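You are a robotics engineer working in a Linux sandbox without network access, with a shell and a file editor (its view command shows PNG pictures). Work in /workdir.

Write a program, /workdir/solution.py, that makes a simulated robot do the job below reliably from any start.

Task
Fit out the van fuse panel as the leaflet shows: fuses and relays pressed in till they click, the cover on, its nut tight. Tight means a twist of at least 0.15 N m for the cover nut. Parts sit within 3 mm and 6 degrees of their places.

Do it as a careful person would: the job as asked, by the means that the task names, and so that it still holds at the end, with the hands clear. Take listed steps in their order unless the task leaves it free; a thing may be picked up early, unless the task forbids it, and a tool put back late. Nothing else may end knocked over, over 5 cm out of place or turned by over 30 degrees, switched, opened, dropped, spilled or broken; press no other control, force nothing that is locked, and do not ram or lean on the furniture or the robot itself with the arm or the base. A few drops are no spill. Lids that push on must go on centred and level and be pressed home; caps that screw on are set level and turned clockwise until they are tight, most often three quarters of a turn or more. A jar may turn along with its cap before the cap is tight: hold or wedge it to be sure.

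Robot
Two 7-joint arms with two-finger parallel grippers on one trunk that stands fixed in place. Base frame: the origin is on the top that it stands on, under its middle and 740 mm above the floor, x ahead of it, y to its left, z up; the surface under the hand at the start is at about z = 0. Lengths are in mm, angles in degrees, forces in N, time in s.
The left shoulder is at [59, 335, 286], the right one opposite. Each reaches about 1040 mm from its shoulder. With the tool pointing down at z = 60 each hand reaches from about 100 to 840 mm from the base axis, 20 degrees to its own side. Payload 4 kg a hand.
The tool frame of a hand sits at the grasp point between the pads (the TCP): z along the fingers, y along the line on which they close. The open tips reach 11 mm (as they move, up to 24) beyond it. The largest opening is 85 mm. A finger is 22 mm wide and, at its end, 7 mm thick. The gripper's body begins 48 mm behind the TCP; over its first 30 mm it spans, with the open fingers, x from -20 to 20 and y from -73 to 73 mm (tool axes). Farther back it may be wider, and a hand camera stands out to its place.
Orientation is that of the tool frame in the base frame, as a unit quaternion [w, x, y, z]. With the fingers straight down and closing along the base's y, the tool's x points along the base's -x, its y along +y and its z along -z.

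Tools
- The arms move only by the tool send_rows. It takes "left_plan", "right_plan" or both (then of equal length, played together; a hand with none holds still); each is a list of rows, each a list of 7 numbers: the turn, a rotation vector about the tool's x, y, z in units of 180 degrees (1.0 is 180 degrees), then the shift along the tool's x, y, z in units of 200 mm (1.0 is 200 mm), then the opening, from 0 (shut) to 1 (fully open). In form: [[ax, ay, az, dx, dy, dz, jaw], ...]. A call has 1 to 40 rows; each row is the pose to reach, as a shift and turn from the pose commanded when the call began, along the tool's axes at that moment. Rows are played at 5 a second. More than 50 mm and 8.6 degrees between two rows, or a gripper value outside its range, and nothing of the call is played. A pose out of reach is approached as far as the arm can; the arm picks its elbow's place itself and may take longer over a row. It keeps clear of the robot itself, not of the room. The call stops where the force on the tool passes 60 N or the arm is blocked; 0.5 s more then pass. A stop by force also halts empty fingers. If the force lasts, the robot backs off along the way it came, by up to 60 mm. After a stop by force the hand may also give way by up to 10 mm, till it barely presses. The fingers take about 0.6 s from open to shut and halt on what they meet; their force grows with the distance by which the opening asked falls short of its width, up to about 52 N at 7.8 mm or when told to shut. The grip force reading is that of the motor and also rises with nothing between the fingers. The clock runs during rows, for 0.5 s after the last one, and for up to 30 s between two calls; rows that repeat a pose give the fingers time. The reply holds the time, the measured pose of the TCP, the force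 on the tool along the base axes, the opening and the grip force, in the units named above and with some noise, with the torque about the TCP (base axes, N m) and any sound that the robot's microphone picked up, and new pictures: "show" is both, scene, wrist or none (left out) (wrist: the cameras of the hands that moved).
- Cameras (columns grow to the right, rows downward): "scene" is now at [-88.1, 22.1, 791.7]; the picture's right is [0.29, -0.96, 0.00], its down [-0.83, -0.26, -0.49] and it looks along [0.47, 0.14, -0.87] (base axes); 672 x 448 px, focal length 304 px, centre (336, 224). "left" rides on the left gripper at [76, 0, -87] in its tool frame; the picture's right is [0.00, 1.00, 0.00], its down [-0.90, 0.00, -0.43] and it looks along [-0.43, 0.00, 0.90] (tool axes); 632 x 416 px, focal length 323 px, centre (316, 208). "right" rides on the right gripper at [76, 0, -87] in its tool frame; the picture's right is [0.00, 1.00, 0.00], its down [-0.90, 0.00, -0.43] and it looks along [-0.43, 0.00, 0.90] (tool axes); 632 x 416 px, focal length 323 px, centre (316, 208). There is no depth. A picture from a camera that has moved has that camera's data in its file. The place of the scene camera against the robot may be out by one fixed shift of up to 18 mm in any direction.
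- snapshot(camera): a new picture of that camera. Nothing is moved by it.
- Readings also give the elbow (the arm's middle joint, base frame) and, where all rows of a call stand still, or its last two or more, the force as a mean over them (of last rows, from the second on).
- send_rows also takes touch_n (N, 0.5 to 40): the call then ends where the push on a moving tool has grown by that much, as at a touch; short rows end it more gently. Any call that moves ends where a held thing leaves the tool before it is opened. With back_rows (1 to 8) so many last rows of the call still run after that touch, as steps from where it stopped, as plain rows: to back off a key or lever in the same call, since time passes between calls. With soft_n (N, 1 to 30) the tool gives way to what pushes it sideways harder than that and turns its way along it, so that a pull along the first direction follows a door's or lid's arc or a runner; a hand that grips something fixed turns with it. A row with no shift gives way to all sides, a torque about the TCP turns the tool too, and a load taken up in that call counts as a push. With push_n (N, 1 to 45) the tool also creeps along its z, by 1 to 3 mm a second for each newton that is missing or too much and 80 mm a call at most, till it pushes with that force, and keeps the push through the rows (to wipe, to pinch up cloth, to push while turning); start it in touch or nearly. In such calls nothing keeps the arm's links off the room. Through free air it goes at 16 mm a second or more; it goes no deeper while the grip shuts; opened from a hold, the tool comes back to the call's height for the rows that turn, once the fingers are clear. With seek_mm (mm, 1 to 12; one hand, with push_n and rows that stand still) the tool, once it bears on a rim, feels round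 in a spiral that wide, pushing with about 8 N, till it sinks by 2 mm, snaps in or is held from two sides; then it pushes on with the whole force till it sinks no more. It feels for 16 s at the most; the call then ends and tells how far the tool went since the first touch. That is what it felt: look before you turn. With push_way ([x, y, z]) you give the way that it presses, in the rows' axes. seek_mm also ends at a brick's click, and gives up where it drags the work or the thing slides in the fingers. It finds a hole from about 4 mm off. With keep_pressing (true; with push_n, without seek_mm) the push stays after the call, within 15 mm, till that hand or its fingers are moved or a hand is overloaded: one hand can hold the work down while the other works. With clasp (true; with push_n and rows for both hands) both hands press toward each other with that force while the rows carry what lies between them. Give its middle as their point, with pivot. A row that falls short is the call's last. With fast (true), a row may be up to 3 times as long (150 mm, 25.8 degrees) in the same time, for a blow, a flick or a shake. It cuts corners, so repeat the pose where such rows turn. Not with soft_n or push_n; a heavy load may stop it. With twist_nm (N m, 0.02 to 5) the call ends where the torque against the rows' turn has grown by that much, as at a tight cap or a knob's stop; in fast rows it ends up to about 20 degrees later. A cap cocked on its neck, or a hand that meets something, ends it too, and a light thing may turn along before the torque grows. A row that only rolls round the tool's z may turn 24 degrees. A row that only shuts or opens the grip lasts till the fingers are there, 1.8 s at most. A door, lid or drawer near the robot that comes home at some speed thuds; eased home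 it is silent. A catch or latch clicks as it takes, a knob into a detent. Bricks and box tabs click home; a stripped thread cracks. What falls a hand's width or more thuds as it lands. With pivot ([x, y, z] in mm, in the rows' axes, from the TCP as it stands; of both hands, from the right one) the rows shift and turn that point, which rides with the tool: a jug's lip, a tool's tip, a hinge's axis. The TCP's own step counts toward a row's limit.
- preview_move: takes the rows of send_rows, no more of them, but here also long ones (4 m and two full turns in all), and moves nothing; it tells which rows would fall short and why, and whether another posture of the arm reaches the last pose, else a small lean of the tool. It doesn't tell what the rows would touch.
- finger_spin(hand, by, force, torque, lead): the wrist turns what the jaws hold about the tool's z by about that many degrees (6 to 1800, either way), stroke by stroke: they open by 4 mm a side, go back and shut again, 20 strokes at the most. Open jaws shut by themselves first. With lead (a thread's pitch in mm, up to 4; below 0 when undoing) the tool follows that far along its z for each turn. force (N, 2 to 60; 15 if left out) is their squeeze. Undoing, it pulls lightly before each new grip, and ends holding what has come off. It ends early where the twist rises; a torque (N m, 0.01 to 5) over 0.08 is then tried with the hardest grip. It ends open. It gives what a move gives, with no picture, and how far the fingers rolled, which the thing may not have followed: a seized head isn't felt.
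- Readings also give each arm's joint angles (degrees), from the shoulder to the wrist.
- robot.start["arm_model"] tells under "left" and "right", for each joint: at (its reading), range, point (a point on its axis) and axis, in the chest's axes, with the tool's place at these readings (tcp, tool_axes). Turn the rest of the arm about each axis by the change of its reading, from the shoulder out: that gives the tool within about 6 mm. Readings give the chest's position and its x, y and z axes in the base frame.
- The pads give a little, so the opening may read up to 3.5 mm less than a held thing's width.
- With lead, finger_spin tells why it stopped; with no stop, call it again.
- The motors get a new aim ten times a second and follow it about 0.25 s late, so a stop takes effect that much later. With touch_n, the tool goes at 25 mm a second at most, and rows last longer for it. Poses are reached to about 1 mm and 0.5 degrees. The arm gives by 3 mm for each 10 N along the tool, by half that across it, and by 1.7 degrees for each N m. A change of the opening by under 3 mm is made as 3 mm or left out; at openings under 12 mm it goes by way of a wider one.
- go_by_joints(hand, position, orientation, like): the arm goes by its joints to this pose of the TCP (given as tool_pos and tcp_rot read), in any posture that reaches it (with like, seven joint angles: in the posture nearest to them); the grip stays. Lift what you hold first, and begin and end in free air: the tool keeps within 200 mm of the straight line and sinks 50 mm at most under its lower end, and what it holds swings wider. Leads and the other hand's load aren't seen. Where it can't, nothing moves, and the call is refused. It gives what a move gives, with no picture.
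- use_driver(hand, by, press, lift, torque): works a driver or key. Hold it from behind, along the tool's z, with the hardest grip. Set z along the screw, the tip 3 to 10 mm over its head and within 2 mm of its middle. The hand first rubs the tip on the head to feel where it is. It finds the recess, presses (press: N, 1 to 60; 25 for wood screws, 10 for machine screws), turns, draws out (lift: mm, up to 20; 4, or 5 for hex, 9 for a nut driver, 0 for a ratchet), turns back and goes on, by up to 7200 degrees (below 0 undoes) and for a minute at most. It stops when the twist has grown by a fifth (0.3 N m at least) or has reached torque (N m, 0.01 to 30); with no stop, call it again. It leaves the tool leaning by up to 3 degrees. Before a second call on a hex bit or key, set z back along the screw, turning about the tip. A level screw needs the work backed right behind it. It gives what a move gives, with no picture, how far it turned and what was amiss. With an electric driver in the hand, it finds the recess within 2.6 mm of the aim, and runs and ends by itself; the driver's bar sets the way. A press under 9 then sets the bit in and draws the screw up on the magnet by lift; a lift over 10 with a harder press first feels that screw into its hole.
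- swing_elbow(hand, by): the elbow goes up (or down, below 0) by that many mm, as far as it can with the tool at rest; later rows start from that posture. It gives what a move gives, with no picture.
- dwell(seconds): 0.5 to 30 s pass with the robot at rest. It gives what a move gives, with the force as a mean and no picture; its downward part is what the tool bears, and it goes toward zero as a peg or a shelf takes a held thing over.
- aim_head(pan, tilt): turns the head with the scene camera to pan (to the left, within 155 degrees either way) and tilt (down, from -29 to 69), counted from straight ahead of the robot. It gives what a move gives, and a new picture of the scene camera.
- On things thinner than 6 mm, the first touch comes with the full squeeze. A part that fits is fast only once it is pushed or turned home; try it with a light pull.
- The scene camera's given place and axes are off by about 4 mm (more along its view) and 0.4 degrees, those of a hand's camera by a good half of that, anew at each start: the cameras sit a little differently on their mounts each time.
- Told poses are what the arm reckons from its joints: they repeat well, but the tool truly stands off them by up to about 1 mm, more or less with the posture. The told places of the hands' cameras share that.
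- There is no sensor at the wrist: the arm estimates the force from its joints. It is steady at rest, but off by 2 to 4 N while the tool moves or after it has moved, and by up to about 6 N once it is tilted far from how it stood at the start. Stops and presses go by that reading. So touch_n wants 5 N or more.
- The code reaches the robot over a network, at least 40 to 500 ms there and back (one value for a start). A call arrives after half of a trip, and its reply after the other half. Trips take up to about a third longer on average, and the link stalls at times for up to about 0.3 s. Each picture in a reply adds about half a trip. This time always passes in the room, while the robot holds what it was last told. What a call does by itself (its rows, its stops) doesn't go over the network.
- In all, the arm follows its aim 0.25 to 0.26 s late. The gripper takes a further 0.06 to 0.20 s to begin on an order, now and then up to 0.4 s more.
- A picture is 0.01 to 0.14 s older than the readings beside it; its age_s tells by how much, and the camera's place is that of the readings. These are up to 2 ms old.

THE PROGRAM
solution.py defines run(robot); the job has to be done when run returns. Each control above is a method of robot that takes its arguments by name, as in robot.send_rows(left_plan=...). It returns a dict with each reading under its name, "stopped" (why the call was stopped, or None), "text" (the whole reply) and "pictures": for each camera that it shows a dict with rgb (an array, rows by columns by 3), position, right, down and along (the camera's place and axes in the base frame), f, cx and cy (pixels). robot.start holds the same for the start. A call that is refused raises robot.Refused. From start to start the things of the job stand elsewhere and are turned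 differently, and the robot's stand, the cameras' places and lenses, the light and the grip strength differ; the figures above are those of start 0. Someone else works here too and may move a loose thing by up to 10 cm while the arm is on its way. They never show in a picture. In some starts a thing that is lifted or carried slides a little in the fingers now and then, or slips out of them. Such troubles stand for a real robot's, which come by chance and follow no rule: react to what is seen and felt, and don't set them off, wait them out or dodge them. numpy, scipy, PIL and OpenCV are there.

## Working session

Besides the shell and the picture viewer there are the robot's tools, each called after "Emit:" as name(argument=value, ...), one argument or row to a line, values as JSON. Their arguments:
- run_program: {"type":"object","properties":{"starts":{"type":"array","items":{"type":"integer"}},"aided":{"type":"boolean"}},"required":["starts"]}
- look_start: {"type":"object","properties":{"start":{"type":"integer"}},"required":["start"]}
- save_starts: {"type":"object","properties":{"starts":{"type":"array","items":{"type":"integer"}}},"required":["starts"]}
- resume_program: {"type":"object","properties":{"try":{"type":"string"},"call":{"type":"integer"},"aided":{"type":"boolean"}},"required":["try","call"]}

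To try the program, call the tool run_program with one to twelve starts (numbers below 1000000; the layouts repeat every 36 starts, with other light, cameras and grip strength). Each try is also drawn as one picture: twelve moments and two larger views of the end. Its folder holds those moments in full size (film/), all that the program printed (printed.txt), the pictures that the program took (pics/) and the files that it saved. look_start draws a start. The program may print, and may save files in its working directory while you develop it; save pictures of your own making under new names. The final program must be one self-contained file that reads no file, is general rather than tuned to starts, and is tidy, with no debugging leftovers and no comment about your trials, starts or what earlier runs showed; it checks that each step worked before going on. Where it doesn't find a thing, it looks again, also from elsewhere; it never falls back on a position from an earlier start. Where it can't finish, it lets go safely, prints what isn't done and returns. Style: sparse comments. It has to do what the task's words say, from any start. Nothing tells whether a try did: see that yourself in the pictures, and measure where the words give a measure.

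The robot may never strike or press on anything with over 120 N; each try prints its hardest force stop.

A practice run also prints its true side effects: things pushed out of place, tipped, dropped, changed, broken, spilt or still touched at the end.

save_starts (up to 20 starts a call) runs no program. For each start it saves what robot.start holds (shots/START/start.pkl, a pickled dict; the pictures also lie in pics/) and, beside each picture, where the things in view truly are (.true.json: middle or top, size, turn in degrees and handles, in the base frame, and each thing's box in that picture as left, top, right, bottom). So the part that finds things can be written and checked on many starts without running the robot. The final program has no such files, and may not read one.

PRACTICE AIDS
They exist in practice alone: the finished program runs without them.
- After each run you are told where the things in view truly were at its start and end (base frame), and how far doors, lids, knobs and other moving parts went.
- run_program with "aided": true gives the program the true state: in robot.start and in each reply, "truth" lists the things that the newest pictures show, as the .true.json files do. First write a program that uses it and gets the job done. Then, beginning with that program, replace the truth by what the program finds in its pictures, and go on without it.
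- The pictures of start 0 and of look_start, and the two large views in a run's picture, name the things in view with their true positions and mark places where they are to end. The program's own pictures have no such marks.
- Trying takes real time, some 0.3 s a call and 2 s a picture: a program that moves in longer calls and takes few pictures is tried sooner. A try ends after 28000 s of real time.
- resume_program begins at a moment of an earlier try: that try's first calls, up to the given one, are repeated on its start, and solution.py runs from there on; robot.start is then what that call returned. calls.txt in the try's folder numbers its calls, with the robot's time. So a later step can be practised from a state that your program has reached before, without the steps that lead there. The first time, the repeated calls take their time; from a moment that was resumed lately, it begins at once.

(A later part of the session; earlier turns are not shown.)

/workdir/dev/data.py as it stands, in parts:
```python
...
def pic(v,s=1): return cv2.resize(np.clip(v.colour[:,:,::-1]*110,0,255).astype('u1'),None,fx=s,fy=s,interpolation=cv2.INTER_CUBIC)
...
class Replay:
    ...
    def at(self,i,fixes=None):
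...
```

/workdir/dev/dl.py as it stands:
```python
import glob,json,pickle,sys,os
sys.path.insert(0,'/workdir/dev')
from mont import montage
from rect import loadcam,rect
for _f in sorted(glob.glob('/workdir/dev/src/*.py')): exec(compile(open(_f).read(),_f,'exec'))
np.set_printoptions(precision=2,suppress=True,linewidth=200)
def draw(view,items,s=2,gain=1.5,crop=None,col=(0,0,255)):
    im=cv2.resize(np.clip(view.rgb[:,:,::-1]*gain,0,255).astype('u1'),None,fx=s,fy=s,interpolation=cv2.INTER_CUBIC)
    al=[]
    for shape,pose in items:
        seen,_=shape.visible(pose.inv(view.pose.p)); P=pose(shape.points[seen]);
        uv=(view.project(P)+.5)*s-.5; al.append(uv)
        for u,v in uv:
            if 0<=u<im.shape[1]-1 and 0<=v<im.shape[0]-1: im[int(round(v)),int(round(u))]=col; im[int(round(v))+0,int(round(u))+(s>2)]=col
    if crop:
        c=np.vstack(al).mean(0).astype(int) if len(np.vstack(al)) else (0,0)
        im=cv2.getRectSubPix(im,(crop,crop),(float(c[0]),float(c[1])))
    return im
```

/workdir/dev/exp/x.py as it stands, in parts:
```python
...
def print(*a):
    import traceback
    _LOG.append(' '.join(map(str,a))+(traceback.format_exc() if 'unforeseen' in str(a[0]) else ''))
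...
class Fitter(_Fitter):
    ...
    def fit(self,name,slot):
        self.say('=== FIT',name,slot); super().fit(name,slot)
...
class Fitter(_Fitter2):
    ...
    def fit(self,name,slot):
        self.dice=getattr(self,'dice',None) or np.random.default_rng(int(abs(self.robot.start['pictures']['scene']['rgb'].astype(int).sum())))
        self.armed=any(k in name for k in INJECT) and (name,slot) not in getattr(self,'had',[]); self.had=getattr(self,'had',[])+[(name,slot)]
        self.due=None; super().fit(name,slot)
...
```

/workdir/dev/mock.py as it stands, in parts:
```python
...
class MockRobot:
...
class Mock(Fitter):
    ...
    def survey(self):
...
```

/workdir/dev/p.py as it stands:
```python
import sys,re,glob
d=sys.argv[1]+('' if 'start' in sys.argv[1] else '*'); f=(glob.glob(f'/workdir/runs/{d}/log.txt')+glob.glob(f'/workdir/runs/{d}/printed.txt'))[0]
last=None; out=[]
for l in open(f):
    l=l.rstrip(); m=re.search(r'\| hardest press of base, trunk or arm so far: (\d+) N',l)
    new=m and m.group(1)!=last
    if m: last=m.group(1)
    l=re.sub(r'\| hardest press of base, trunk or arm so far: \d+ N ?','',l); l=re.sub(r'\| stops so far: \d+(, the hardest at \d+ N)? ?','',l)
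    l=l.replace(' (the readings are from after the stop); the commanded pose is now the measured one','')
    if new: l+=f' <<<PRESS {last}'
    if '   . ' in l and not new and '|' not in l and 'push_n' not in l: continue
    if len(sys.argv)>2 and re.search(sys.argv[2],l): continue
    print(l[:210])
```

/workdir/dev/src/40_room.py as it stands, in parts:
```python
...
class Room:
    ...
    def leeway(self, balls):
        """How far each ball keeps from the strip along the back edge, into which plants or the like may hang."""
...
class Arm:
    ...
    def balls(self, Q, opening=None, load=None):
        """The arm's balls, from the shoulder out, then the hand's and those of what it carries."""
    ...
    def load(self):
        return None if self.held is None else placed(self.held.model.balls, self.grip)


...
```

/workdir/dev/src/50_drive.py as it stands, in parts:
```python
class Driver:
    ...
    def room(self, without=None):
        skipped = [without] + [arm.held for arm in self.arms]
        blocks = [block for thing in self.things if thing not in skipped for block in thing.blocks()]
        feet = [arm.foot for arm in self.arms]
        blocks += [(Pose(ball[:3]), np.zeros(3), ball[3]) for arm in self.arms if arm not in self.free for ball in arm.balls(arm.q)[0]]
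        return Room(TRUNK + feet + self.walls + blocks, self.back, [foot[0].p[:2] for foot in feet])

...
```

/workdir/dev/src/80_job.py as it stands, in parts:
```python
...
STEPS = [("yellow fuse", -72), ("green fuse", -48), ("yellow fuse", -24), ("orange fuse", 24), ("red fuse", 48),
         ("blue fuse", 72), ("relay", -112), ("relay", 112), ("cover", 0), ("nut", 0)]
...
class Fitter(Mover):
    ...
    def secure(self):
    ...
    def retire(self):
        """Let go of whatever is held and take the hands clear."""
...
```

```bash
cd /workdir/dev; for s in 2 6 10; do echo "=== $s"; python3 p.py 038_start$s 'park|look_at|REFUSED|fix' | awk '/FIT/{f=1} f' | sed -E 's/ +/ /g' | cut -c1-170 | head -22; done; grep -h -E "BUMP|leant" /workdir/runs/038_start6/log.txt | cut -c1-330 | head
```

```text
=== 2
[24 84s] === FIT cover 0
[26 91s] grasp cover right cost 1 tilt 0 open 70 sharp 0.86 fit 0.82 up [0. 0. 1.] [200.65 -12.81 0. ] d [-0.35 -0.81 0. ] yaw -0.2
[30 100s] width 56.3
[30 100s] insert right
[32 104s] panel_in [0. 0. 0.] 0.0
[34 110s] DROP low cover [314.7 250.98 53.1 ] panel frame [ 0.02 -0. 53.11]
something fell; trying again
[37 115s] LOSE right [314.8 251.08 53.1 ] panel frame [-0.13 -0. 53.11]
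[40 117s] STUDY cover [314.8 251.08 0. ]
[48 136s] SCAN
[64 163s] BUMP right from [ 97.3 36.8 112.6 116.2 152.2 -70.7 -84.2] to [ 96.9 35.83 111.79 116.05 153.8 -69.42 -86.51] at [ 96.8 37.3 112.3 116. 152.1 -70.8 -84.3] (np.f
[71 174s] panel [314.72 251.01 -0.01] up [-0. -0. 1.] sharp 0.49 fit 0.78 no truth
[71 174s] leaflet [669.78 97.98 0. ] up [0. 0. 1.] sharp 0.14 fit 0.77 no truth
[71 174s] fuse holder [540.21 525.69 0. ] up [0. 0. 1.] sharp 0.65 fit 0.64 d [3.21 2.69 0. ] yaw 0.0
[71 174s] relay holder [109.89 95.79 0. ] up [0. 0. 1.] sharp 0.70 fit 0.64 no truth
[71 174s] relay [158.47 281.21 14. ] up [1. 0. 0.] sharp 0.83 fit 0.96 d [ 0.42 -0.21 0. ] yaw 0.4
[71 174s] relay [ 69.55 200.12 14. ] up [1. 0. 0.] sharp 0.74 fit 0.89 d [-0.11 0.04 0. ] yaw -0.0
[71 174s] red fuse [571.47 358.17 4.45] up [1. 0. 0.] sharp 0.71 fit 0.91 d [ 0.82 -0.06 0. ] yaw -0.0
[71 174s] nut [477.93 243.94 7. ] up [0. 0. 1.] sharp 0.82 fit 0.77 d [ 0.93 -0.06 0. ] yaw 3.6
[71 174s] orange fuse [309.32 408.22 4.45] up [1. 0. 0.] sharp 1.02 fit 0.97 d [ 0. -0.12 0. ] yaw 0.5
[71 174s] yellow fuse [519.67 679.67 4.45] up [1. 0. 0.] sharp 0.62 fit 0.60 d [0.42 1.39 0. ] yaw 2.0
[71 174s] green fuse [660.55 368.47 4.45] up [1. 0. 0.] sharp 0.57 fit 0.60 d [2.54 0.37 0. ] yaw 170.6
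=== 6
[18 61s] === FIT cover 0
[21 72s] grasp cover left cost 1 tilt 0 open 70 sharp 0.99 fit 0.84 up [0. 0. 1.] [ 361.87 -154.67 0. ] d [-0.13 0.33 0. ] yaw 0.1
[25 82s] width 56.4
[25 82s] insert left
[27 84s] DROP hover cover [ 246.15 -199.95 126.6 ] panel frame [ -0.14 1.03 126.62]
[28 86s] . send_rows left {} p [ 245. -199.7 164. ] F [-1.2 1.4 1.8] w 64.9 | heard: thud
something fell; trying again
[30 90s] LOSE left [ 244.89 -199.91 126.2 ] panel frame [ -0.19 -0.23 126.22]
[33 92s] STUDY cover [ 244.89 -199.91 0. ]
[39 110s] SCAN
[45 126s] panel [ 245.16 -200.21 -0.02] up [0. 0. 1.] sharp 0.37 fit 0.82 no truth
[45 126s] leaflet [610.49 -99.16 0. ] up [0. 0. 1.] sharp 0.31 fit 0.87 no truth
[45 126s] fuse holder [209.3 148.63 0. ] up [0. 0. 1.] sharp 0.38 fit 0.63 no truth
[45 126s] relay holder [ 208.9 -459.73 0. ] up [0. 0. 1.] sharp 0.36 fit 0.64 d [-1.1 0.27 0. ] yaw -0.9
[45 126s] relay [ 375.54 -376.99 14. ] up [1. 0. 0.] sharp 0.76 fit 0.94 d [-0.8 -0.32 0. ] yaw 0.2
[45 126s] red fuse [275.42 68.76 4.45] up [1. 0. 0.] sharp 0.71 fit 0.97 d [0.05 0.37 0. ] yaw 0.7
[45 126s] green fuse [440.88 14.45 4.45] up [1. 0. 0.] sharp 0.92 fit 0.92 d [1.02 0.71 0. ] yaw -0.2
[45 126s] yellow fuse [116.55 -41.07 4.45] up [1. 0. 0.] sharp 0.98 fit 0.96 d [0.99 0.26 0. ] yaw -0.0
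[45 126s] blue fuse [290.46 130.78 4.45] up [1. 0. 0.] sharp 0.70 fit 0.96 d [ 1.26 -0.58 0. ] yaw -0.7
[45 126s] yellow fuse [416.42 271.48 4.45] up [1. 0. 0.] sharp 0.77 fit 0.85 d [1.17 0.2 0. ] yaw -0.1
[45 126s] nut [450.21 125.24 7. ] up [0. 0. 1.] sharp 0.84 fit 0.93 d [0.21 0.24 0. ] yaw -84.6
[45 126s] relay [ 290.3 -565.19 14. ] up [1. 0. 0.] sharp 0.60 fit 0.60 d [-0.86 -2.07 0. ] yaw 82.6
=== 10
[18 73s] === FIT cover 0
[20 77s] grasp cover right cost 0 tilt 0 open 70 sharp 0.84 fit 0.84 up [0. 0. 1.] [ 399.08 -328.58 0. ] d [ 0.08 -0.58 0. ] yaw 0.1
[24 87s] width 56.3
[24 87s] insert right
[27 95s] DROP insert_swing cover [ 253.54 -157.19 123.7 ] panel frame [ 6.84 8.92 123.73]
something fell; trying again
[30 101s] LOSE right [ 253.64 -157.19 123.8 ] panel frame [ 6.84 9.02 123.83]
[33 102s] STUDY cover [ 253.64 -157.19 0. ]
[39 122s] SCAN
[44 136s] panel [ 244.63 -150.2 -0.02] up [-0. -0. 1.] sharp 0.31 fit 0.89 no truth
[44 136s] leaflet [ 615.47 -142.44 0. ] up [0. 0. 1.] sharp 0.32 fit 0.83 d [-1.53 3.56 0. ] yaw -2.1
[44 136s] fuse holder [208.92 199.33 0. ] up [0. 0. 1.] sharp 0.31 fit 0.68 no truth
[44 136s] relay holder [ 207.84 -427.38 0. ] up [0. 0. 1.] sharp 0.74 fit 0.61 d [ -2.16 -17.38 0. ] yaw -0.2
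[44 136s] cover [ 37.79 -620.25 0. ] up [0. 0. 1.] sharp 0.25 fit 0.80 d [-207.21 -465.25 -45. ] yaw 57.9
[44 136s] relay [ 152.78 -132.04 14. ] up [1. 0. 0.] sharp 0.93 fit 0.78 d [-0.35 0.93 0. ] yaw -0.1
[44 136s] yellow fuse [348.39 9.26 4.45] up [1. 0. 0.] sharp 0.83 fit 0.87 d [-0.82 1.43 0. ] yaw -1.3
[44 136s] yellow fuse [ 375.24 -141.29 4.45] up [1. 0. 0.] sharp 0.92 fit 0.85 d [0.47 0.41 0. ] yaw -1.5
[44 136s] relay [ 259.37 -364.27 14. ] up [1. 0. 0.] sharp 0.80 fit 0.93 d [10.69 1.16 0. ] yaw 158.3
[44 136s] red fuse [102.5 9.95 4.45] up [1. 0. 0.] sharp 0.80 fit 0.95 d [-0.27 0.73 0. ] yaw -0.4
[44 136s] green fuse [284.12 96.79 4.45] up [1. 0. 0.] sharp 0.85 fit 0.91 d [7.85 9.93 0. ] yaw 179.8
[44 136s] nut [365.22 71.95 7. ] up [0. 0. 1.] sharp 0.84 fit 0.79 d [ 0.22 -0.05 0. ] yaw -35.9
[44 136s] blue fuse [ 85.76 125.66 4.45] up [1. 0. 0.] sharp 0.56 fit 0.60 d [-0.02 1.43 0. ] yaw -1.3
[85 185s] BUMP right from [-38.4  44.7 -28.8  75.5 -28.9  56.6 -36.9] to [-37.07  45.53 -28.12  71.89 -26.77  59.83 -35.42] at [-37.6  44.7 -27.3  75.4 -30.   57.2 -34.2] (np.float64(8.139480675281114), np.float64(2.576452573577349)) [[314.0, 45.0, 587.0], [348.0, 328.0, 455.0], [306.0, 353.0, 406.0]]
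[96 197s] BUMP right from [-40.5  41.6 -24.6  80.6 -30.   54.4 -34.6] to [-40.98  41.36 -24.4   80.27 -29.09  54.83 -33.66] at [-40.8  41.5 -24.6  80.9 -29.5  54.4 -33.5] (np.float64(7.0818073439232005), np.float64(0.647730650820201)) [[316.0, 21.0, 603.0], [371.0, 293.0, 455.0], [334.0, 319.0, 402.0]]
[409 678s]    . go_by_joints right {} p [ 728.  -209.6  217.5] F [-18.6   4.3   5.5] w 84.7 | the right wrist leant on something, up to 773 N | hardest press of base, trunk or arm so far: 570 N | stops so far: 1 | stopped (right hand): the arm was blocked (hand on something outside); the commanded pose is now the measured one
[409 678s] BUMP right from [  2.1  62.4 -45.4  24.8  39.3  98.6 -46.8] to [  3.86  64.57 -46.84  20.73  41.93 100.59 -48.52] at [-10.4  57.  -51.   47.1  33.8  77.7 -45.2] (np.float64(6.722945973252285), np.float64(15.360008012255179)) [[201.0, 158.0, 519.0], [66.0, 442.0, 518.0], [53.0, 451.0, 451.0]]
[410 679s]    . go_by_joints right {} p [ 722.2 -209.   229. ] F [-8.5  0.5 -1.8] w 85.3 | the right wrist leant on something, up to 27 N | hardest press of base, trunk or arm so far: 570 N | stops so far: 2 | stopped (right hand): the arm was blocked (hand on something outside); the commanded pose is now the measured one
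[410 679s] BUMP right from [-10.4  57.  -51.   47.1  33.8  77.7 -45.2] to [  2.9   64.11 -47.71  21.46  42.04 100.85 -46.58] at [  1.2  61.2 -43.9  27.7  36.7  96.2 -46.9] (np.float64(3.8991742506287363), np.float64(1.9734511793815075)) [[129.0, 182.0, 492.0], [17.0, 472.0, 538.0], [14.0, 473.0, 469.0]]
[411 680s]    . go_by_joints right {} p [ 722.9 -209.4  227.5] F [-15.2  -0.9  -3.4] w 84.7 | the right wrist leant on something, up to 140 N | hardest press of base, trunk or arm so far: 570 N | stops so far: 3 | stopped (right hand): the arm was blocked (hand on something outside); the commanded pose is now the measured one
[411 680s] BUMP right from [  1.2  61.2 -43.9  27.7  36.7  96.2 -46.9] to [  1.89  63.62 -48.64  22.23  42.17 101.12 -44.52] at [ -0.7  60.1 -45.   31.3  36.1  93.2 -45.1] (np.float64(8.855173976874951), np.float64(3.6451982886261036)) [[142.0, 177.0, 499.0], [24.0, 467.0, 537.0], [21.0, 469.0, 468.0]]
[412 682s]    . go_by_joints right {} p [ 722.5 -210.3  227.8] F [-3.7  0.4 -1.5] w 85.3 | the right wrist leant on something, up to 103 N | hardest press of base, trunk or arm so far: 570 N | stops so far: 4 | stopped (right hand): the arm was blocked (hand on something outside); the commanded pose is now the measured one
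[412 682s] BUMP right from [ -0.7  60.1 -45.   31.3  36.1  93.2 -45.1] to [  0.93  63.16 -49.51  22.96  42.28 101.38 -42.58] at [ -1.3  59.7 -45.2  32.5  35.8  92.4 -44.7] (np.float64(14.894817064769466), np.float64(3.8286513105260354)) [[145.0, 176.0, 502.0], [27.0, 465.0, 537.0], [23.0, 468.0, 468.0]]Traceback (most recent call last):
  File "/workdir/dev/p.py", line 13, in <module>
    print(l[:210])
    ~~~~~^^^^^^^^^
BrokenPipeError: [Errno 32] Broken pipe
Traceback (most recent call last):
  File "/workdir/dev/p.py", line 13, in <module>
    print(l[:210])
    ~~~~~^^^^^^^^^
BrokenPipeError: [Errno 32] Broken pipe
```

```bash
cd /workdir/dev; python3 p.py 038_start9 'park|look_at|REFUSED|fix|finger_spin' | awk '/FIT/{f=1} f' | sed -E 's/ +/ /g' | grep -v -E "^\[[0-9]+ [0-9]+s\] [a-z]+ [a-z]* ?\[" | cut -c1-170 | head -90
```

```text
[25 98s] === FIT cover 0
[28 108s] grasp cover right cost 0 tilt 0 open 70 sharp 0.97 fit 0.83 up [0. 0. 1.] [342.74 3.55 0. ] d [0.74 0.55 0. ] yaw -0.2
[32 119s] width 56.3
[32 119s] insert right
[33 121s] DROP insert_swing cover [353.14 124.9 100.9 ] panel frame [ 62.1 116.44 100.92]
something fell; trying again
[36 126s] LOSE right [352.74 125.1 101.2 ] panel frame [ 62.24 116.02 101.22]
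[41 133s] grasp cover right cost 5 tilt 0 open 70 sharp 0.97 fit 0.79 up [0. 0. 1.] [363.11 128.83 0. ] d [ 1.11 -3.17 -5. ] yaw -0.1
[45 143s] width 59.5
[45 143s] insert right
[48 146s] gauge right w 58.4 | true shift [ 2.04 -1.31 -3.3 ] down [ 0. -0. 1.]
[48 146s] panel_in [0. 0. 0.] 0.0
[51 154s] . send_rows right {'touch_n': 7} p [314.3 250.7 80.1] F [-1. -2.7 -0.1] w 58.4 | stopped in row 9 (right hand): touch
[52 156s] . send_rows right {'push_n': 7} p [314.5 250.8 80.4] F [-2. -6.5 6.3] w 58.4 |
[53 160s] . send_rows right {'push_n': 7, 'seek_mm': 4.0} p [313.4 250.8 59.8] F [-0.5 -1.1 -0.3] w 56.3 | the right tool went since the first touch: [-1.3, 0.0, -20.4] |
[53 160s] enter True -4.694613404905198 [([469.0, 157.0, 7.0], 0)]
[56 165s] done
[56 165s] === FIT nut 0
[58 171s] grasp nut right cost 2 tilt 0 open 39 sharp 1.62 fit 0.86 up [0. 0. 1.] [469.07 157.25 7. ] d [0.07 0.25 0. ] yaw 61.4
[62 185s] width 24.5
[62 185s] FOOLED
[62 185s] hand_over right
[96 226s] . go_by_joints right {} p [402. 146.7 235.4] F [-1.6 3.3 -2.9] w 24.1 | the right upper arm leant on something, up to 30 N
[96 226s] BUMP right from [ 6.7 76.3 -45.4 129.9 -138.1 84.5 36. ] to [ 5.84 78.16 -45.5 130.11 -138.11 84.59 36.76] at [ 6.5 78. -45.5 130. -137.9 84.5 37.1] (np.float64
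[97 227s] . go_by_joints right {} p [403.3 148.2 245.3] F [-2.2 1.2 -3.4] w 24.1 | the right upper arm leant on something, up to 31 N <<<PRESS 31
[97 227s] BUMP right from [ 6.5 78. -45.5 130. -137.9 84.5 37.1] to [ 6.16 77.03 -46.54 129.96 -138.29 83.73 37.06] at [ 6.8 76.4 -45.7 130. -138.6 84.5 36.4] (np.float64
something is in the right arm's way; trying again
[100 230s] hand_over right
[162 298s] . go_by_joints right {} p [434.7 114.7 229.5] F [-3. 0.9 -3.2] w 24.1 | the right upper arm leant on something, up to 18 N 
[162 298s] BUMP right from [ 3.1 71.4 -43.1 132.5 36.6 -81.7 -143.8] to [ 5.32 70.62 -39.4 132.46 37.56 -85.19 -147.25] at [ 2.9 72.4 -42.9 132.3 37.8 -82.6 -143.8] (np.f
[163 299s] . go_by_joints right {} p [434.9 116.2 229.2] F [-2.5 1. -4.4] w 24.1 | the right upper arm leant on something, up to 21 N 
[163 299s] BUMP right from [ 2.9 72.4 -42.9 132.3 37.8 -82.6 -143.8] to [ 5.54 69.38 -39.52 132.54 36.7 -84.32 -146.99] at [ 2.8 71.6 -43.3 132.4 37. -81.5 -143.8] (np.fl
something is in the right arm's way; trying again
[166 302s] hand_over right
[169 305s] . go_by_joints right {} p [452.1 124. 233.1] F [-2.8 1.8 -2.9] w 24.1 | the right upper arm leant on something, up to 11 N 
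[169 305s] BUMP right from [ 1.9 70.8 -46.7 129.8 33.6 -77.4 -141.7] to [ 3.74 70.22 -43.58 130.07 34.08 -80.26 -144.38] at [ 2. 71.9 -46.5 130. 34. -78.6 -141.4] (np.flo
[170 306s] . go_by_joints right {} p [453. 125.6 237.5] F [-3.2 2.2 -3.4] w 24.1 | the right upper arm leant on something, up to 12 N 
[170 306s] BUMP right from [ 2. 71.9 -46.5 130. 34. -78.6 -141.4] to [ 3.76 69.11 -43.96 130.01 33.45 -79.54 -144.3 ] at [ 2. 70.9 -47. 130. 33. -77.7 -141.4] (np.float64
something is in the right arm's way; trying again
[172 308s] SCAN
[418 553s] PUT_DOWN right
no way for the right arm; trying again
[419 564s] PUT_DOWN right
no way for the right arm; trying again
[420 581s] PUT_DOWN right
no way for the right arm; trying again
[421 599s] SCAN
[426 618s] PUT_DOWN right
[443 672s] grasp nut right cost 42 tilt 15 open 39 sharp 1.59 fit 0.86 up [0. 0. 1.] [-200.98 -0.25 7. ] d [ 0.02 -0.25 0. ] yaw -0.9
[447 684s] width 24.1
[447 684s] insert right
[454 702s] panel_in [ 0.11 0.56 -0. ] 0.0
[458 712s] enter True -1.294698236639931 [([314.0, 250.0, 156.0], 0)]
[461 717s] done
[461 717s] tighten
[463 725s] panel_in [-0.37 0.07 -0. ] -0.0
The panel is fitted out.
```

```bash
cd /workdir/dev; for f in /workdir/runs/03[1-8]*/log.txt; do r=$(basename $(dirname $f)); grep -h -B1 "BUMP" $f | grep -v "^--" | sed -E 's/np.float64\(([0-9]+\.[0-9])[0-9]*\)/\1/g; s/from \[.*\] to \[.*\] at \[[^]]*\]//; s/\| hardest.*//; s/ +/ /g; s/p \[[^]]*\] F \[[^]]*\] w [0-9.]+//' | grep -E "BUMP|leant" | paste -s -d' ' | sed -E 's/(\]\]) /\1\n/g' | sed -E 's/\. go_by_joints (left|right) \{\} \|//; s/ on something,//' | awk -v r=$r 'NF{print r, $0}' | head -14; done | cut -c1-210
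```

```text
038_start2 [64 163s] BUMP right (8.3, 1.3) [[419.0, 35.0, 617.0], [313.0, 328.0, 569.0], [317.0, 343.0, 501.0]]
038_start2 [131 281s] BUMP right (5.2, 0.4) [[370.0, 255.0, 644.0], [63.0, 274.0, 581.0], [35.0, 283.0, 518.0]]
038_start2 [145 303s] BUMP right (8.8, 1.5) [[384.0, 257.0, 651.0], [81.0, 295.0, 574.0], [54.0, 301.0, 511.0]]
038_start2 [200 397s] BUMP right (10.1, 1.0) [[252.0, 355.0, 503.0], [-53.0, 335.0, 575.0], [-103.0, 358.0, 532.0]]
038_start2 [251 462s] BUMP right (9.0, 1.4) [[312.0, 308.0, 592.0], [18.0, 386.0, 668.0], [-16.0, 391.0, 608.0]]
038_start2 [422 722s] . go_by_joints right {}  | the right forearm leant up to 27 N | stops so far: 1 | stopped (right hand): the arm was blocked (forearm on something outside); the commanded pose is now the me
038_start2 [586 1028s] BUMP left (10.3, 1.3) [[-83.0, -0.0, 566.0], [-161.0, 291.0, 656.0], [-165.0, 323.0, 595.0]]
038_start2 [597 1046s] BUMP left (8.5, 1.2) [[-97.0, -13.0, 566.0], [-194.0, 271.0, 658.0], [-198.0, 304.0, 597.0]]
038_start2 [637 1092s] BUMP right (6.4, 0.2) [[491.0, 312.0, 686.0], [188.0, 396.0, 705.0], [146.0, 393.0, 650.0]]
038_start2 [646 1101s] BUMP right (11.3, 2.0) [[505.0, 295.0, 693.0], [197.0, 357.0, 705.0], [157.0, 357.0, 648.0]]
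038_start2 [759 1246s] BUMP right (7.7, 2.1) [[295.0, 430.0, 509.0], [-11.0, 407.0, 580.0], [-44.0, 414.0, 519.0]]
038_start2 [882 1382s] BUMP right (5.4, 0.3) [[432.0, 518.0, 550.0], [155.0, 497.0, 697.0], [116.0, 487.0, 640.0]]
038_start2 [939 1455s] BUMP left (6.3, 1.0) [[120.0, 130.0, 494.0], [292.0, 393.0, 489.0], [262.0, 407.0, 429.0]]
038_start2 [1828 3489s] BUMP right (5.4, 0.4) [[302.0, 115.0, 570.0], [246.0, 416.0, 499.0], [212.0, 424.0, 439.0]]
038_start6 [85 185s] BUMP right (8.1, 2.5) [[314.0, 45.0, 587.0], [348.0, 328.0, 455.0], [306.0, 353.0, 406.0]]
038_start6 [96 197s] BUMP right (7.0, 0.6) [[316.0, 21.0, 603.0], [371.0, 293.0, 455.0], [334.0, 319.0, 402.0]]
038_start6 [409 678s] . go_by_joints right {}  | the right wrist leant up to 773 N  [409 678s] BUMP right (6.7, 15.3) [[201.0, 158.0, 519.0], [66.0, 442.0, 518.0], [53.0, 451.0, 451.0]]
038_start6 [410 679s] . go_by_joints right {}  | the right wrist leant up to 27 N  [410 679s] BUMP right (3.8, 1.9) [[129.0, 182.0, 492.0], [17.0, 472.0, 538.0], [14.0, 473.0, 469.0]]
038_start6 [411 680s] . go_by_joints right {}  | the right wrist leant up to 140 N  [411 680s] BUMP right (8.8, 3.6) [[142.0, 177.0, 499.0], [24.0, 467.0, 537.0], [21.0, 469.0, 468.0]]
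038_start6 [412 682s] . go_by_joints right {}  | the right wrist leant up to 103 N  [412 682s] BUMP right (14.8, 3.8) [[145.0, 176.0, 502.0], [27.0, 465.0, 537.0], [23.0, 468.0, 468.0]]
038_start6 [413 684s] . go_by_joints right {}  | the right wrist leant up to 68 N  [413 684s] BUMP right (0.5, 0.1) [[137.0, 185.0, 486.0], [37.0, 477.0, 548.0], [35.0, 475.0, 478.0]]
038_start6 [418 690s] BUMP right (5.6, 3.7) [[136.0, 188.0, 481.0], [36.0, 479.0, 546.0], [28.0, 473.0, 477.0]]
038_start6 [427 705s] BUMP right (5.5, 1.2) [[137.0, 184.0, 487.0], [24.0, 474.0, 535.0], [18.0, 476.0, 465.0]]
038_start6 [464 752s] BUMP right (6.6, 1.9) [[212.0, 132.0, 551.0], [85.0, 409.0, 626.0], [77.0, 408.0, 557.0]]
038_start6 [575 888s] BUMP right (7.3, 2.1) [[276.0, 67.0, 589.0], [430.0, 228.0, 368.0], [422.0, 272.0, 315.0]]
038_start6 [590 908s] BUMP right (7.2, 0.7) [[257.0, 48.0, 613.0], [418.0, 232.0, 415.0], [413.0, 282.0, 367.0]]
038_start6 [668 1001s] BUMP left (8.6, 0.9) [[-570.0, 103.0, 589.0], [-438.0, 388.0, 602.0], [-415.0, 403.0, 538.0]]
038_start6 [898 1312s] BUMP right (5.7, 1.0) [[49.0, 39.0, 633.0], [213.0, 304.0, 591.0], [168.0, 331.0, 546.0]]
038_start9 [96 226s] . go_by_joints right {}  | the right upper arm leant up to 30 N [96 226s] BUMP right (8.0, 1.0) [[274.0, 492.0, 378.0], [292.0, 253.0, 175.0], [229.0, 227.0, 188.0]]
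038_start9 [97 227s] . go_by_joints right {}  | the right upper arm leant up to 31 N  [97 227s] BUMP right (0.1, 0.2) [[275.0, 489.0, 389.0], [290.0, 253.0, 183.0], [227.0, 226.0, 196.0]]
038_start9 [162 298s] . go_by_joints right {}  | the right upper arm leant up to 18 N  [162 298s] BUMP right (3.3, 0.5) [[299.0, 504.0, 417.0], [302.0, 282.0, 195.0], [237.0, 259.0, 203.0]]
038_start9 [163 299s] . go_by_joints right {}  | the right upper arm leant up to 21 N  [163 299s] BUMP right (0.4, 0.3) [[301.0, 504.0, 423.0], [301.0, 282.0, 200.0], [236.0, 259.0, 207.0]]
038_start9 [169 305s] . go_by_joints right {}  | the right upper arm leant up to 11 N  [169 305s] BUMP right (2.2, 0.3) [[304.0, 508.0, 421.0], [286.0, 280.0, 205.0], [220.0, 259.0, 212.0]]
038_start9 [170 306s] . go_by_joints right {}  | the right upper arm leant up to 12 N  [170 306s] BUMP right (0.7, 0.1) [[306.0, 507.0, 428.0], [285.0, 280.0, 211.0], [219.0, 259.0, 217.0]]
```

```bash
cd /workdir/dev; for f in /workdir/runs/03[1-7]*/log.txt; do r=$(basename $(dirname $f)); awk -v r=$r '/ grasp /{g=$4" "$5; n++} / width /{t=$2} /left the tool/{print r, g, "grasped", t, "lost", $2, $4, $5} END{print r, n, "grasps"}' $f; done | sed -E 's/\]//g' | awk '{printf "%s; ", $0} /grasps/{print ""}'
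```

```text
033_start3 3 grasps; 
033_start31 1 grasps; 
033_start5 yellow fuse grasped 128s lost 138s go_by_joints right; 033_start5 yellow fuse grasped 392s lost 441s send_rows left; 033_start5 7 grasps; 
034_start3 1 grasps; 
034_start31 21 grasps; 
034_start5 green fuse grasped 238s lost 251s send_rows right; 034_start5 20 grasps; 
036_start19 11 grasps; 
036_start3 11 grasps; 
036_start32 28 grasps; 
037_start39 yellow fuse grasped 92s lost 98s go_by_joints left; 037_start39 yellow fuse grasped 92s lost 300s send_rows left; 037_start39 relay left grasped 725s lost 770s send_rows left; 037_start39 14 grasps; 
037_start47 yellow fuse grasped  lost 81s send_rows right; 037_start47 orange fuse grasped 284s lost 332s send_rows right; 037_start47 orange fuse grasped 370s lost 386s go_by_joints left; 037_start47 13 grasps; 
037_start56 10 grasps; 
037_start68 11 grasps; 
```

```bash
cd /workdir/dev; cat > t8.py <<'E'
from data import *
ims=[]
for run in ('038_start2','038_start6','038_start10'):
    R=Replay(run); idx=[i for i,r in enumerate(R.rec) if 'lose' in r['stack'] or 'study' in r['stack'] and r['slot'] is not None]
    idx=[i for i in idx if R.rec[i]['arm']][:3]; print(run,[(i,R.rec[i]['n']) for i in idx],[t for t in R.rec[idx[0]]['truth'] if t['name']=='fuse cover'])
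    row=[pic(R.at(i)) for i in idx]; ims.append(np.hstack(row+[row[0]*0]*(3-len(row))))
    del R
cv2.imwrite('/workdir/view/a.png',np.vstack(ims))
E
export OMP_NUM_THREADS=1 OPENBLAS_NUM_THREADS=1; ls -la /workdir/runs/038_start*/records.pkl; python3 t8.py
```

```text
-rw-r--r-- 1 agent agent 595333538 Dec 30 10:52 /workdir/runs/038_start10/records.pkl
-rw-r--r-- 1 agent agent 554122857 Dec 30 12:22 /workdir/runs/038_start2/records.pkl
-rw-r--r-- 1 agent agent  78394943 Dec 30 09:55 /workdir/runs/038_start6/records.pkl
-rw-r--r-- 1 agent agent  10453373 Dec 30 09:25 /workdir/runs/038_start9/records.pkl
038_start2 [(13, 39), (15, 43), (16, 46)] [{'name': 'fuse cover', 'centre': [315.0, 250.0, 44.0], 'size': [280.0, 56.0, 36.0], 'yaw': -135.0, 'tilt': 0, 'foot_top_z': [26.0, 62.0]}]
038_start6 [(12, 32), (14, 35), (15, 37)] [{'name': 'fuse cover', 'centre': [245.0, -200.0, 44.0], 'size': [280.0, 56.0, 36.0], 'yaw': 90.0, 'tilt': 0, 'foot_top_z': [26.0, 62.0]}]
038_start10 [(12, 32), (14, 35), (15, 37)] [{'name': 'fuse cover', 'centre': [245.0, -155.0, 63.0], 'size': [280.0, 56.0, 36.0], 'yaw': 73.0, 'tilt': 5, 'foot_top_z': [33.0, 92.0]}]
```

View /workdir/view/a.png

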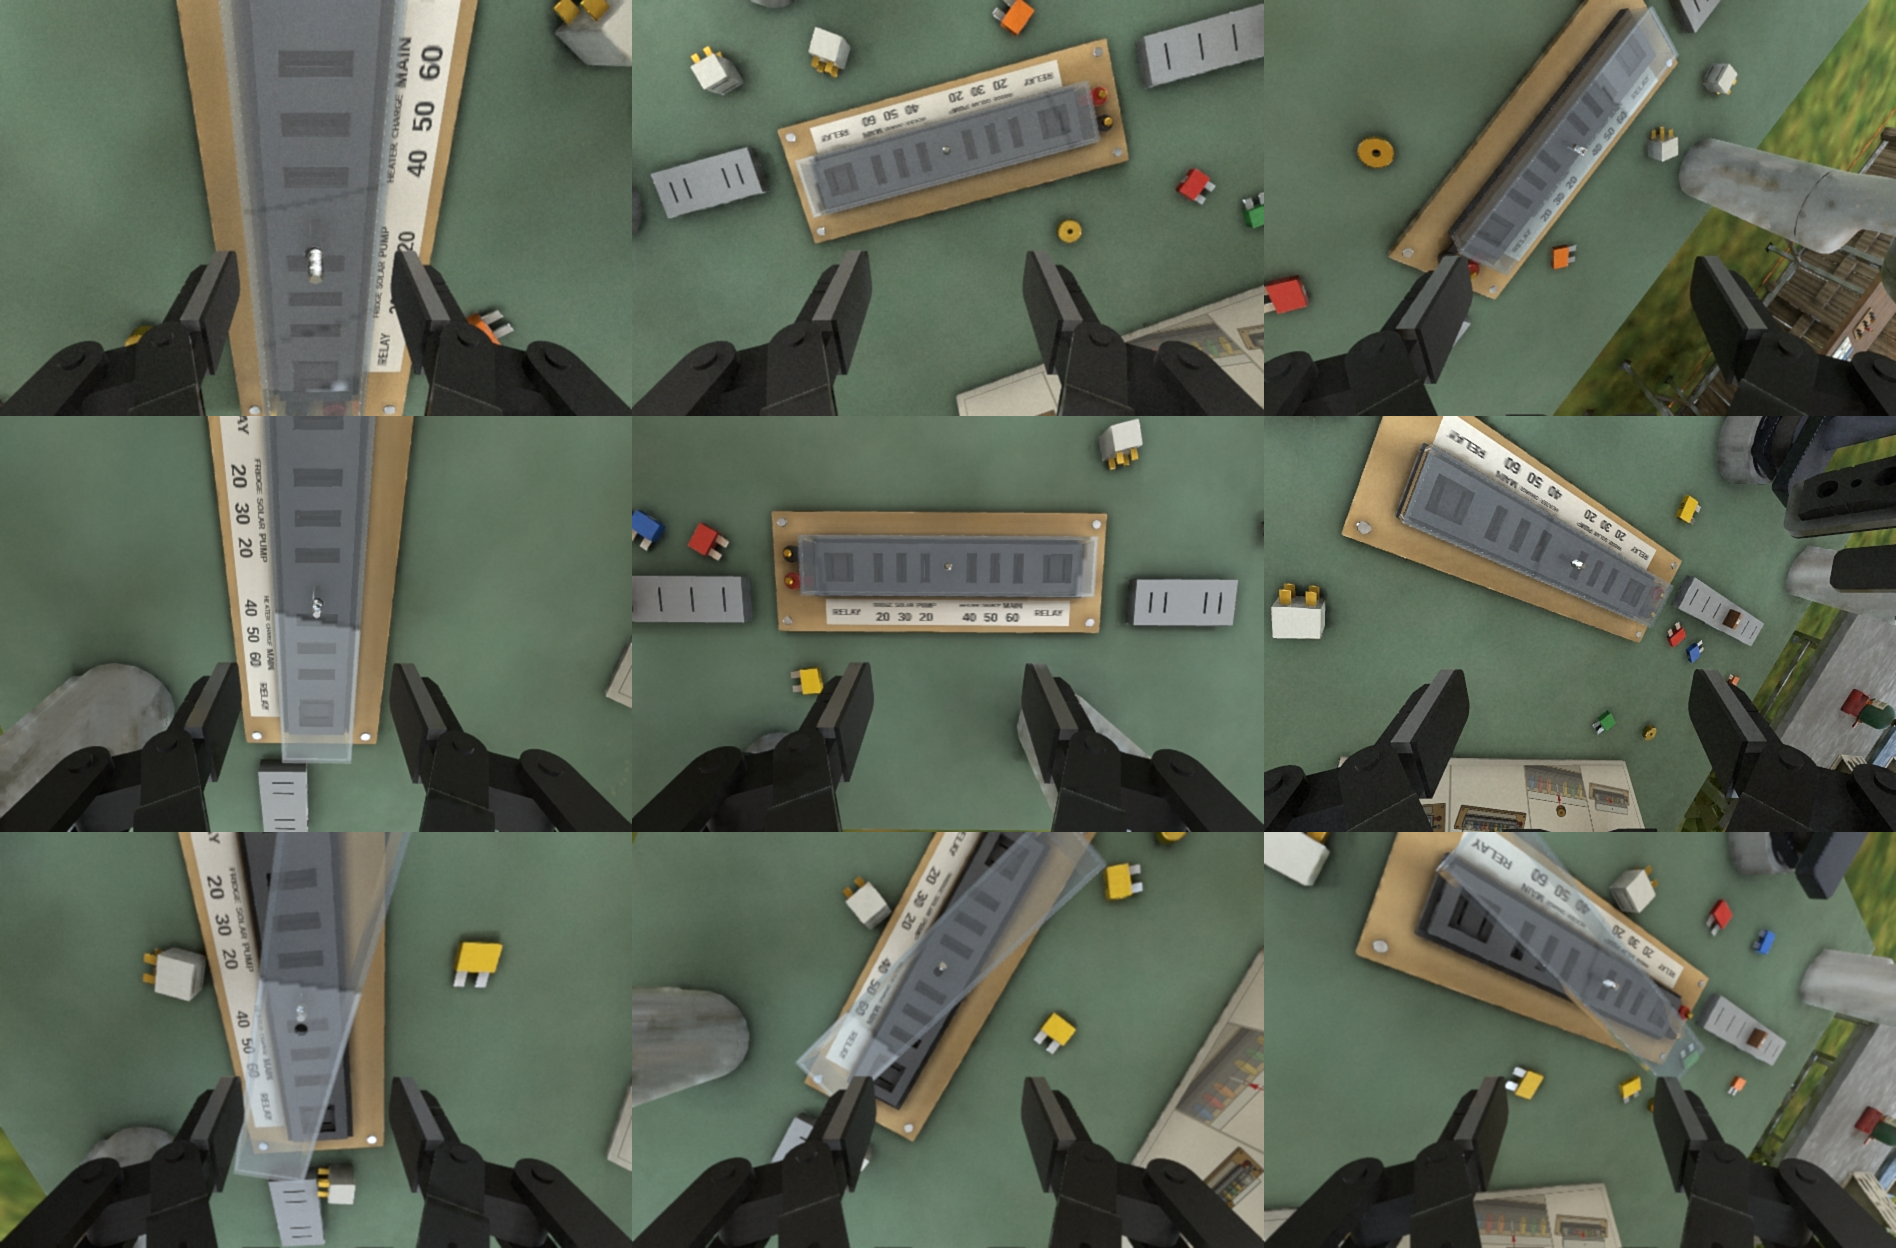

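```bash
cd /workdir/dev; cat > trim.py <<'E'
import pickle,sys
for run in sys.argv[1:]:
    f=f'/workdir/runs/{run}/records.pkl'; r=pickle.load(open(f,'rb')); pickle.dump(r[:60],open(f,'wb')); del r
E
python3 trim.py 038_start10 038_start2 038_start6; du -sh /workdir/runs; df -h /workdir | tail -1; du -sh /workdir/runs/038_start2/*
```

```text
3.1G	/workdir/runs
/dev/vda        252G  4.8G   77G   6% /
192K	/workdir/runs/038_start2/calls.txt
3.4M	/workdir/runs/038_start2/film
1.5M	/workdir/runs/038_start2/film.png
1.2M	/workdir/runs/038_start2/log.txt
537M	/workdir/runs/038_start2/pics
4.0K	/workdir/runs/038_start2/printed.txt
23M	/workdir/runs/038_start2/records.pkl
116K	/workdir/runs/038_start2/solution.py
```

```bash
cd /workdir/dev; rm -rf /workdir/runs/038_start2/pics /workdir/runs/038_start10/pics; cp -r src src_v5; export OMP_NUM_THREADS=1 OPENBLAS_NUM_THREADS=1; (python3 mock.py 'range(0,36,2)' > mockA.txt 2>&1 &) ; (python3 mock.py 'range(1,36,2)' > mockB.txt 2>&1 &); sleep 570; cat mockA.txt mockB.txt | sort -n | sed -E 's/np.float64//; s/array//' | cut -c1-110
```

```text
0 cpu 44s sim 498s calls 272 pics 31 exposed 0 deep (0,) p p | yel L29/t0/w14 m150 p iR27/t0 p | gre L21/t0/w1
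1 cpu 33s sim 476s calls 264 pics 28 exposed 4 deep (-2, 'r', 19, ([126., 319., 400.]), 0) p p | yel R28/t0/w1
2 cpu 46s sim 501s calls 277 pics 31 exposed 0 deep (0,) p | yel L25/t0/w14 m150 p iR25/t0 p | gre L21/t0/w14 
3 cpu 30s sim 408s calls 224 pics 25 exposed 0 deep (0,) p | yel L57/t15/w14 m150 p iR20/t0 | gre p R30/t0/w14
4 cpu 41s sim 552s calls 323 pics 31 exposed 42 deep (-112, 'r', 14, ([229., 406., 493.]), 41) p p | yel L28/t
5 cpu 51s sim 547s calls 343 pics 31 exposed 85 deep (-177, 'r', 8, ([ 79., 454., 669.]), 268) p p | yel R43/t
6 cpu 29s sim 447s calls 254 pics 31 exposed 0 deep (0,) p | yel L35/t0/w14 m150 p iR40/t0 | gre p R28/t0/w14 
7 cpu 25s sim 423s calls 241 pics 31 exposed 1 deep (-9, 'r', 8, ([ 70., 306., 663.]), 7) p | yel p L25/t0/w14
8 cpu 28s sim 455s calls 257 pics 31 exposed 0 deep (0,) p | yel R29/t0/w14 m150 iL20/t0 p | gre p R26/t0/w14 
9 cpu 45s sim 507s calls 283 pics 31 exposed 0 deep (0,) p p | yel R40/t0/w14 m150 iL29/t0 | gre L27/t0/w14 m1
10 cpu 31s sim 468s calls 257 pics 31 exposed 0 deep (0,) p | yel R25/t0/w14 m150 iL19/t0 | gre p R26/t0/w14 m
11 cpu 31s sim 442s calls 248 pics 28 exposed 0 deep (0,) p | yel p R35/t0/w14 m150 iL21/t0 p | gre p R27/t0/w
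12 cpu 48s sim 509s calls 282 pics 31 exposed 0 deep (0,) p p | yel L29/t0/w14 m150 p iR25/t0 p | gre L21/t0/w
13 cpu 41s sim 495s calls 275 pics 31 exposed 5 deep (-34, 'r', 14, ([150., 328., 492.]), 159) p p | yel L29/t
14 cpu 40s sim 519s calls 275 pics 31 exposed 0 deep (0,) p p | yel L29/t0/w14 m150 p iR25/t0 p | gre L21/t0/w
15 cpu 43s sim 518s calls 290 pics 31 exposed 17 deep (-19, 'r', 8, ([423., 288., 668.]), 169) p p | yel L39/t
16 cpu 29s sim 553s calls 335 pics 31 exposed 71 deep (-36, 'r', 19, ([332., 344., 449.]), 24) p | yel R29/t0/
17 cpu 32s sim 469s calls 260 pics 31 exposed 0 deep (0,) p | yel R26/t0/w14 m150 iL17/t0 p | gre p R27/t0/w14
18 cpu 28s sim 468s calls 257 pics 31 exposed 0 deep (0,) p | yel R27/t0/w14 m150 iL19/t0 p | gre p R28/t0/w14
19 cpu 25s sim 403s calls 229 pics 28 exposed 0 deep (0,) p | yel R27/t0/w14 m150 iL17/t0 p | gre p R27/t0/w14
20 cpu 24s sim 394s calls 222 pics 28 exposed 0 deep (0,) p | yel R27/t0/w14 m150 iL19/t0 p | gre p R61/t30/w1
21 cpu 46s sim 454s calls 255 pics 31 exposed 0 deep (0,) p p | yel R42/t15/w14 m150 iL24/t0 | gre L25/t0/w14 
22 cpu 45s sim 636s calls 364 pics 32 exposed 61 deep (-88, 'l', 19, ([-205.,  404.,  381.]), 0) p | yel L0/t0
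23 cpu 28s sim 460s calls 259 pics 31 exposed 0 deep (0,) p | yel L35/t0/w14 m150 iR45/t0 | gre R48/t15/w14 m1
24 cpu 46s sim 477s calls 257 pics 28 exposed 11 deep (-33, 'r', 8, ([423., 323., 671.]), 4) p | yel p L60/t30
25 cpu 38s sim 428s calls 239 pics 28 exposed 0 deep (0,) p p | yel L29/t0/w14 m150 p iR25/t0 p | gre L21/t0/w
26 cpu 29s sim 467s calls 260 pics 31 exposed 0 deep (0,) p | yel R26/t0/w14 m150 iL20/t0 p | gre L58/t0/w14 m
27 cpu 37s sim 435s calls 241 pics 28 exposed 0 deep (0,) p p | yel L39/t15/w14 m150 p iR24/t0 p | gre L21/t0/
28 cpu 35s sim 519s calls 287 pics 31 exposed 7 deep (-9, 'l', 19, ([-242.,  307.,  477.]), 0) p | yel R27/t0/
29 cpu 32s sim 471s calls 265 pics 33 exposed 0 deep (0,) p p | yel R485/t15/w14 PUT L55/t30/w14 m150 p iR17/t
30 cpu 22s sim 411s calls 236 pics 28 exposed 9 deep (-25, 'l', 19, ([-218.,  332.,  396.]), 0) p | yel R26/t0
31 cpu 27s sim 478s calls 270 pics 31 exposed 9 deep (-25, 'l', 19, ([-171.,  332.,  390.]), 0) p | yel R26/t0
```

```bash
cd /workdir/dev; cat mockA.txt mockB.txt | sort -n | tail -4 | cut -c1-100; pgrep -af mock.py; export OMP_NUM_THREADS=1 OPENBLAS_NUM_THREADS=1; cat > m5.py <<'E'
import mock
from mock import *
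class M(Mock):
    def travel(self,stroke,path=None):
        b=stroke.arm.balls([stroke.q_start,stroke.q_end]); lee=self.room().leeway(b)
        e=self.robot.exposed; self.robot.deep=(0,); super().travel(stroke,path)
        if self.robot.exposed>e or lee.min()<0: builtins.print('   ',[f.name for f in traceback.extract_stack()[-5:-1]],stroke.arm.name,'target',lee.min().round(),lee.min(0).argmin(),'steps',self.robot.exposed-e,self.robot.deep[:4],flush=True)
    def park(self,arm,avoid):
        e=self.robot.exposed; self.robot.deep=(0,); super().park(arm,avoid)
        if self.robot.exposed>e: builtins.print('    park',arm.name,'steps',self.robot.exposed-e,self.robot.deep[:4],flush=True)
for s in eval(sys.argv[1]):
    R=mock.R=MockRobot(s); F=M(R); R.F=F; builtins.print(s)
    F.survey()
    for step in STEPS:
        try: F.fit(*step)
        except Stuck as e: builtins.print('STUCK',e)
    F.secure(); F.retire(); builtins.print('   ',[x for x in R.log if x[0]=='<' or x=='PUT'])
E
(python3 m5.py '(4,13,22)' > a.txt 2>&1 &); python3 m5.py '(5,15,16)'; sleep 10; cat a.txt
```

```text
32 cpu 137s sim 436s calls 230 pics 32 exposed 0 deep (0,) | yel L400/t0/w14 PUT L152/t60/w14 iL43/t
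33 cpu 47s sim 529s calls 293 pics 31 exposed 0 deep (0,) p p | yel L29/t0/w14 m150 p iR25/t0 p | gr
34 cpu 34s sim 489s calls 268 pics 31 exposed 0 deep (0,) p | yel R26/t0/w14 m150 iL19/t0 p | gre p 
35 cpu 37s sim 568s calls 324 pics 31 exposed 27 deep (-88, 'l', 19, array([-205.,  393.,  407.]), 0
5
    park right steps 12 (-54, 'r', 8, array([ 93., 362., 679.]))
    ['<module>', 'fit', 'hand_over'] right target -17.0 5 steps 6 (-17, 'r', 5, array([ 65., 309., 374.]))
    ['<module>', 'fit', 'pick', 'goto'] right target 38.0 5 steps 19 (-35, 'r', 8, array([405., 312., 666.]))
    ['<module>', 'fit', 'hand_over', 'goto'] right target 43.0 2 steps 48 (-177, 'r', 8, array([ 79., 454., 669.]))
    ['<no way for the right arm; trying again>', '<no way for the right arm; trying again>']
15
    ['fit', 'insert', 'insert', 'goto'] right target 23.0 8 steps 17 (-19, 'r', 8, array([423., 288., 668.]))
    []
16
    ['<module>', 'survey', 'look_at', 'goto'] left target 1.0 14 steps 18 (-8, 'l', 19, array([-127.,  315.,  467.]))
    ['<module>', 'survey', 'look_at', 'goto'] right target 40.0 14 steps 53 (-36, 'r', 19, array([332., 344., 449.]))
    []
4
    ['<module>', 'fit', 'hand_over'] right target -112.0 14 steps 18 (-112, 'r', 14, array([229., 406., 493.]))
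    ['fit', 'insert', 'insert', 'goto'] right target 119.0 5 steps 24 (-90, 'r', 14, array([201., 384., 441.]))
    []
13
    ['<module>', 'fit', 'hand_over'] right target -34.0 14 steps 4 (-34, 'r', 14, array([150., 328., 492.]))
    ['fit', 'insert', 'insert', 'goto'] right target 136.0 6 steps 1 (-6, 'r', 14, array([125., 299., 441.]))
    []
22
    ['<module>', 'survey', 'look_at', 'goto'] left target 48.0 14 steps 22 (-88, 'l', 19, array([-205.,  404.,  381.]))
    ['<module>', 'survey', 'look_at', 'goto'] right target 9.0 14 steps 39 (-35, 'r', 19, array([293., 351., 409.]))
    ['PUT']
```

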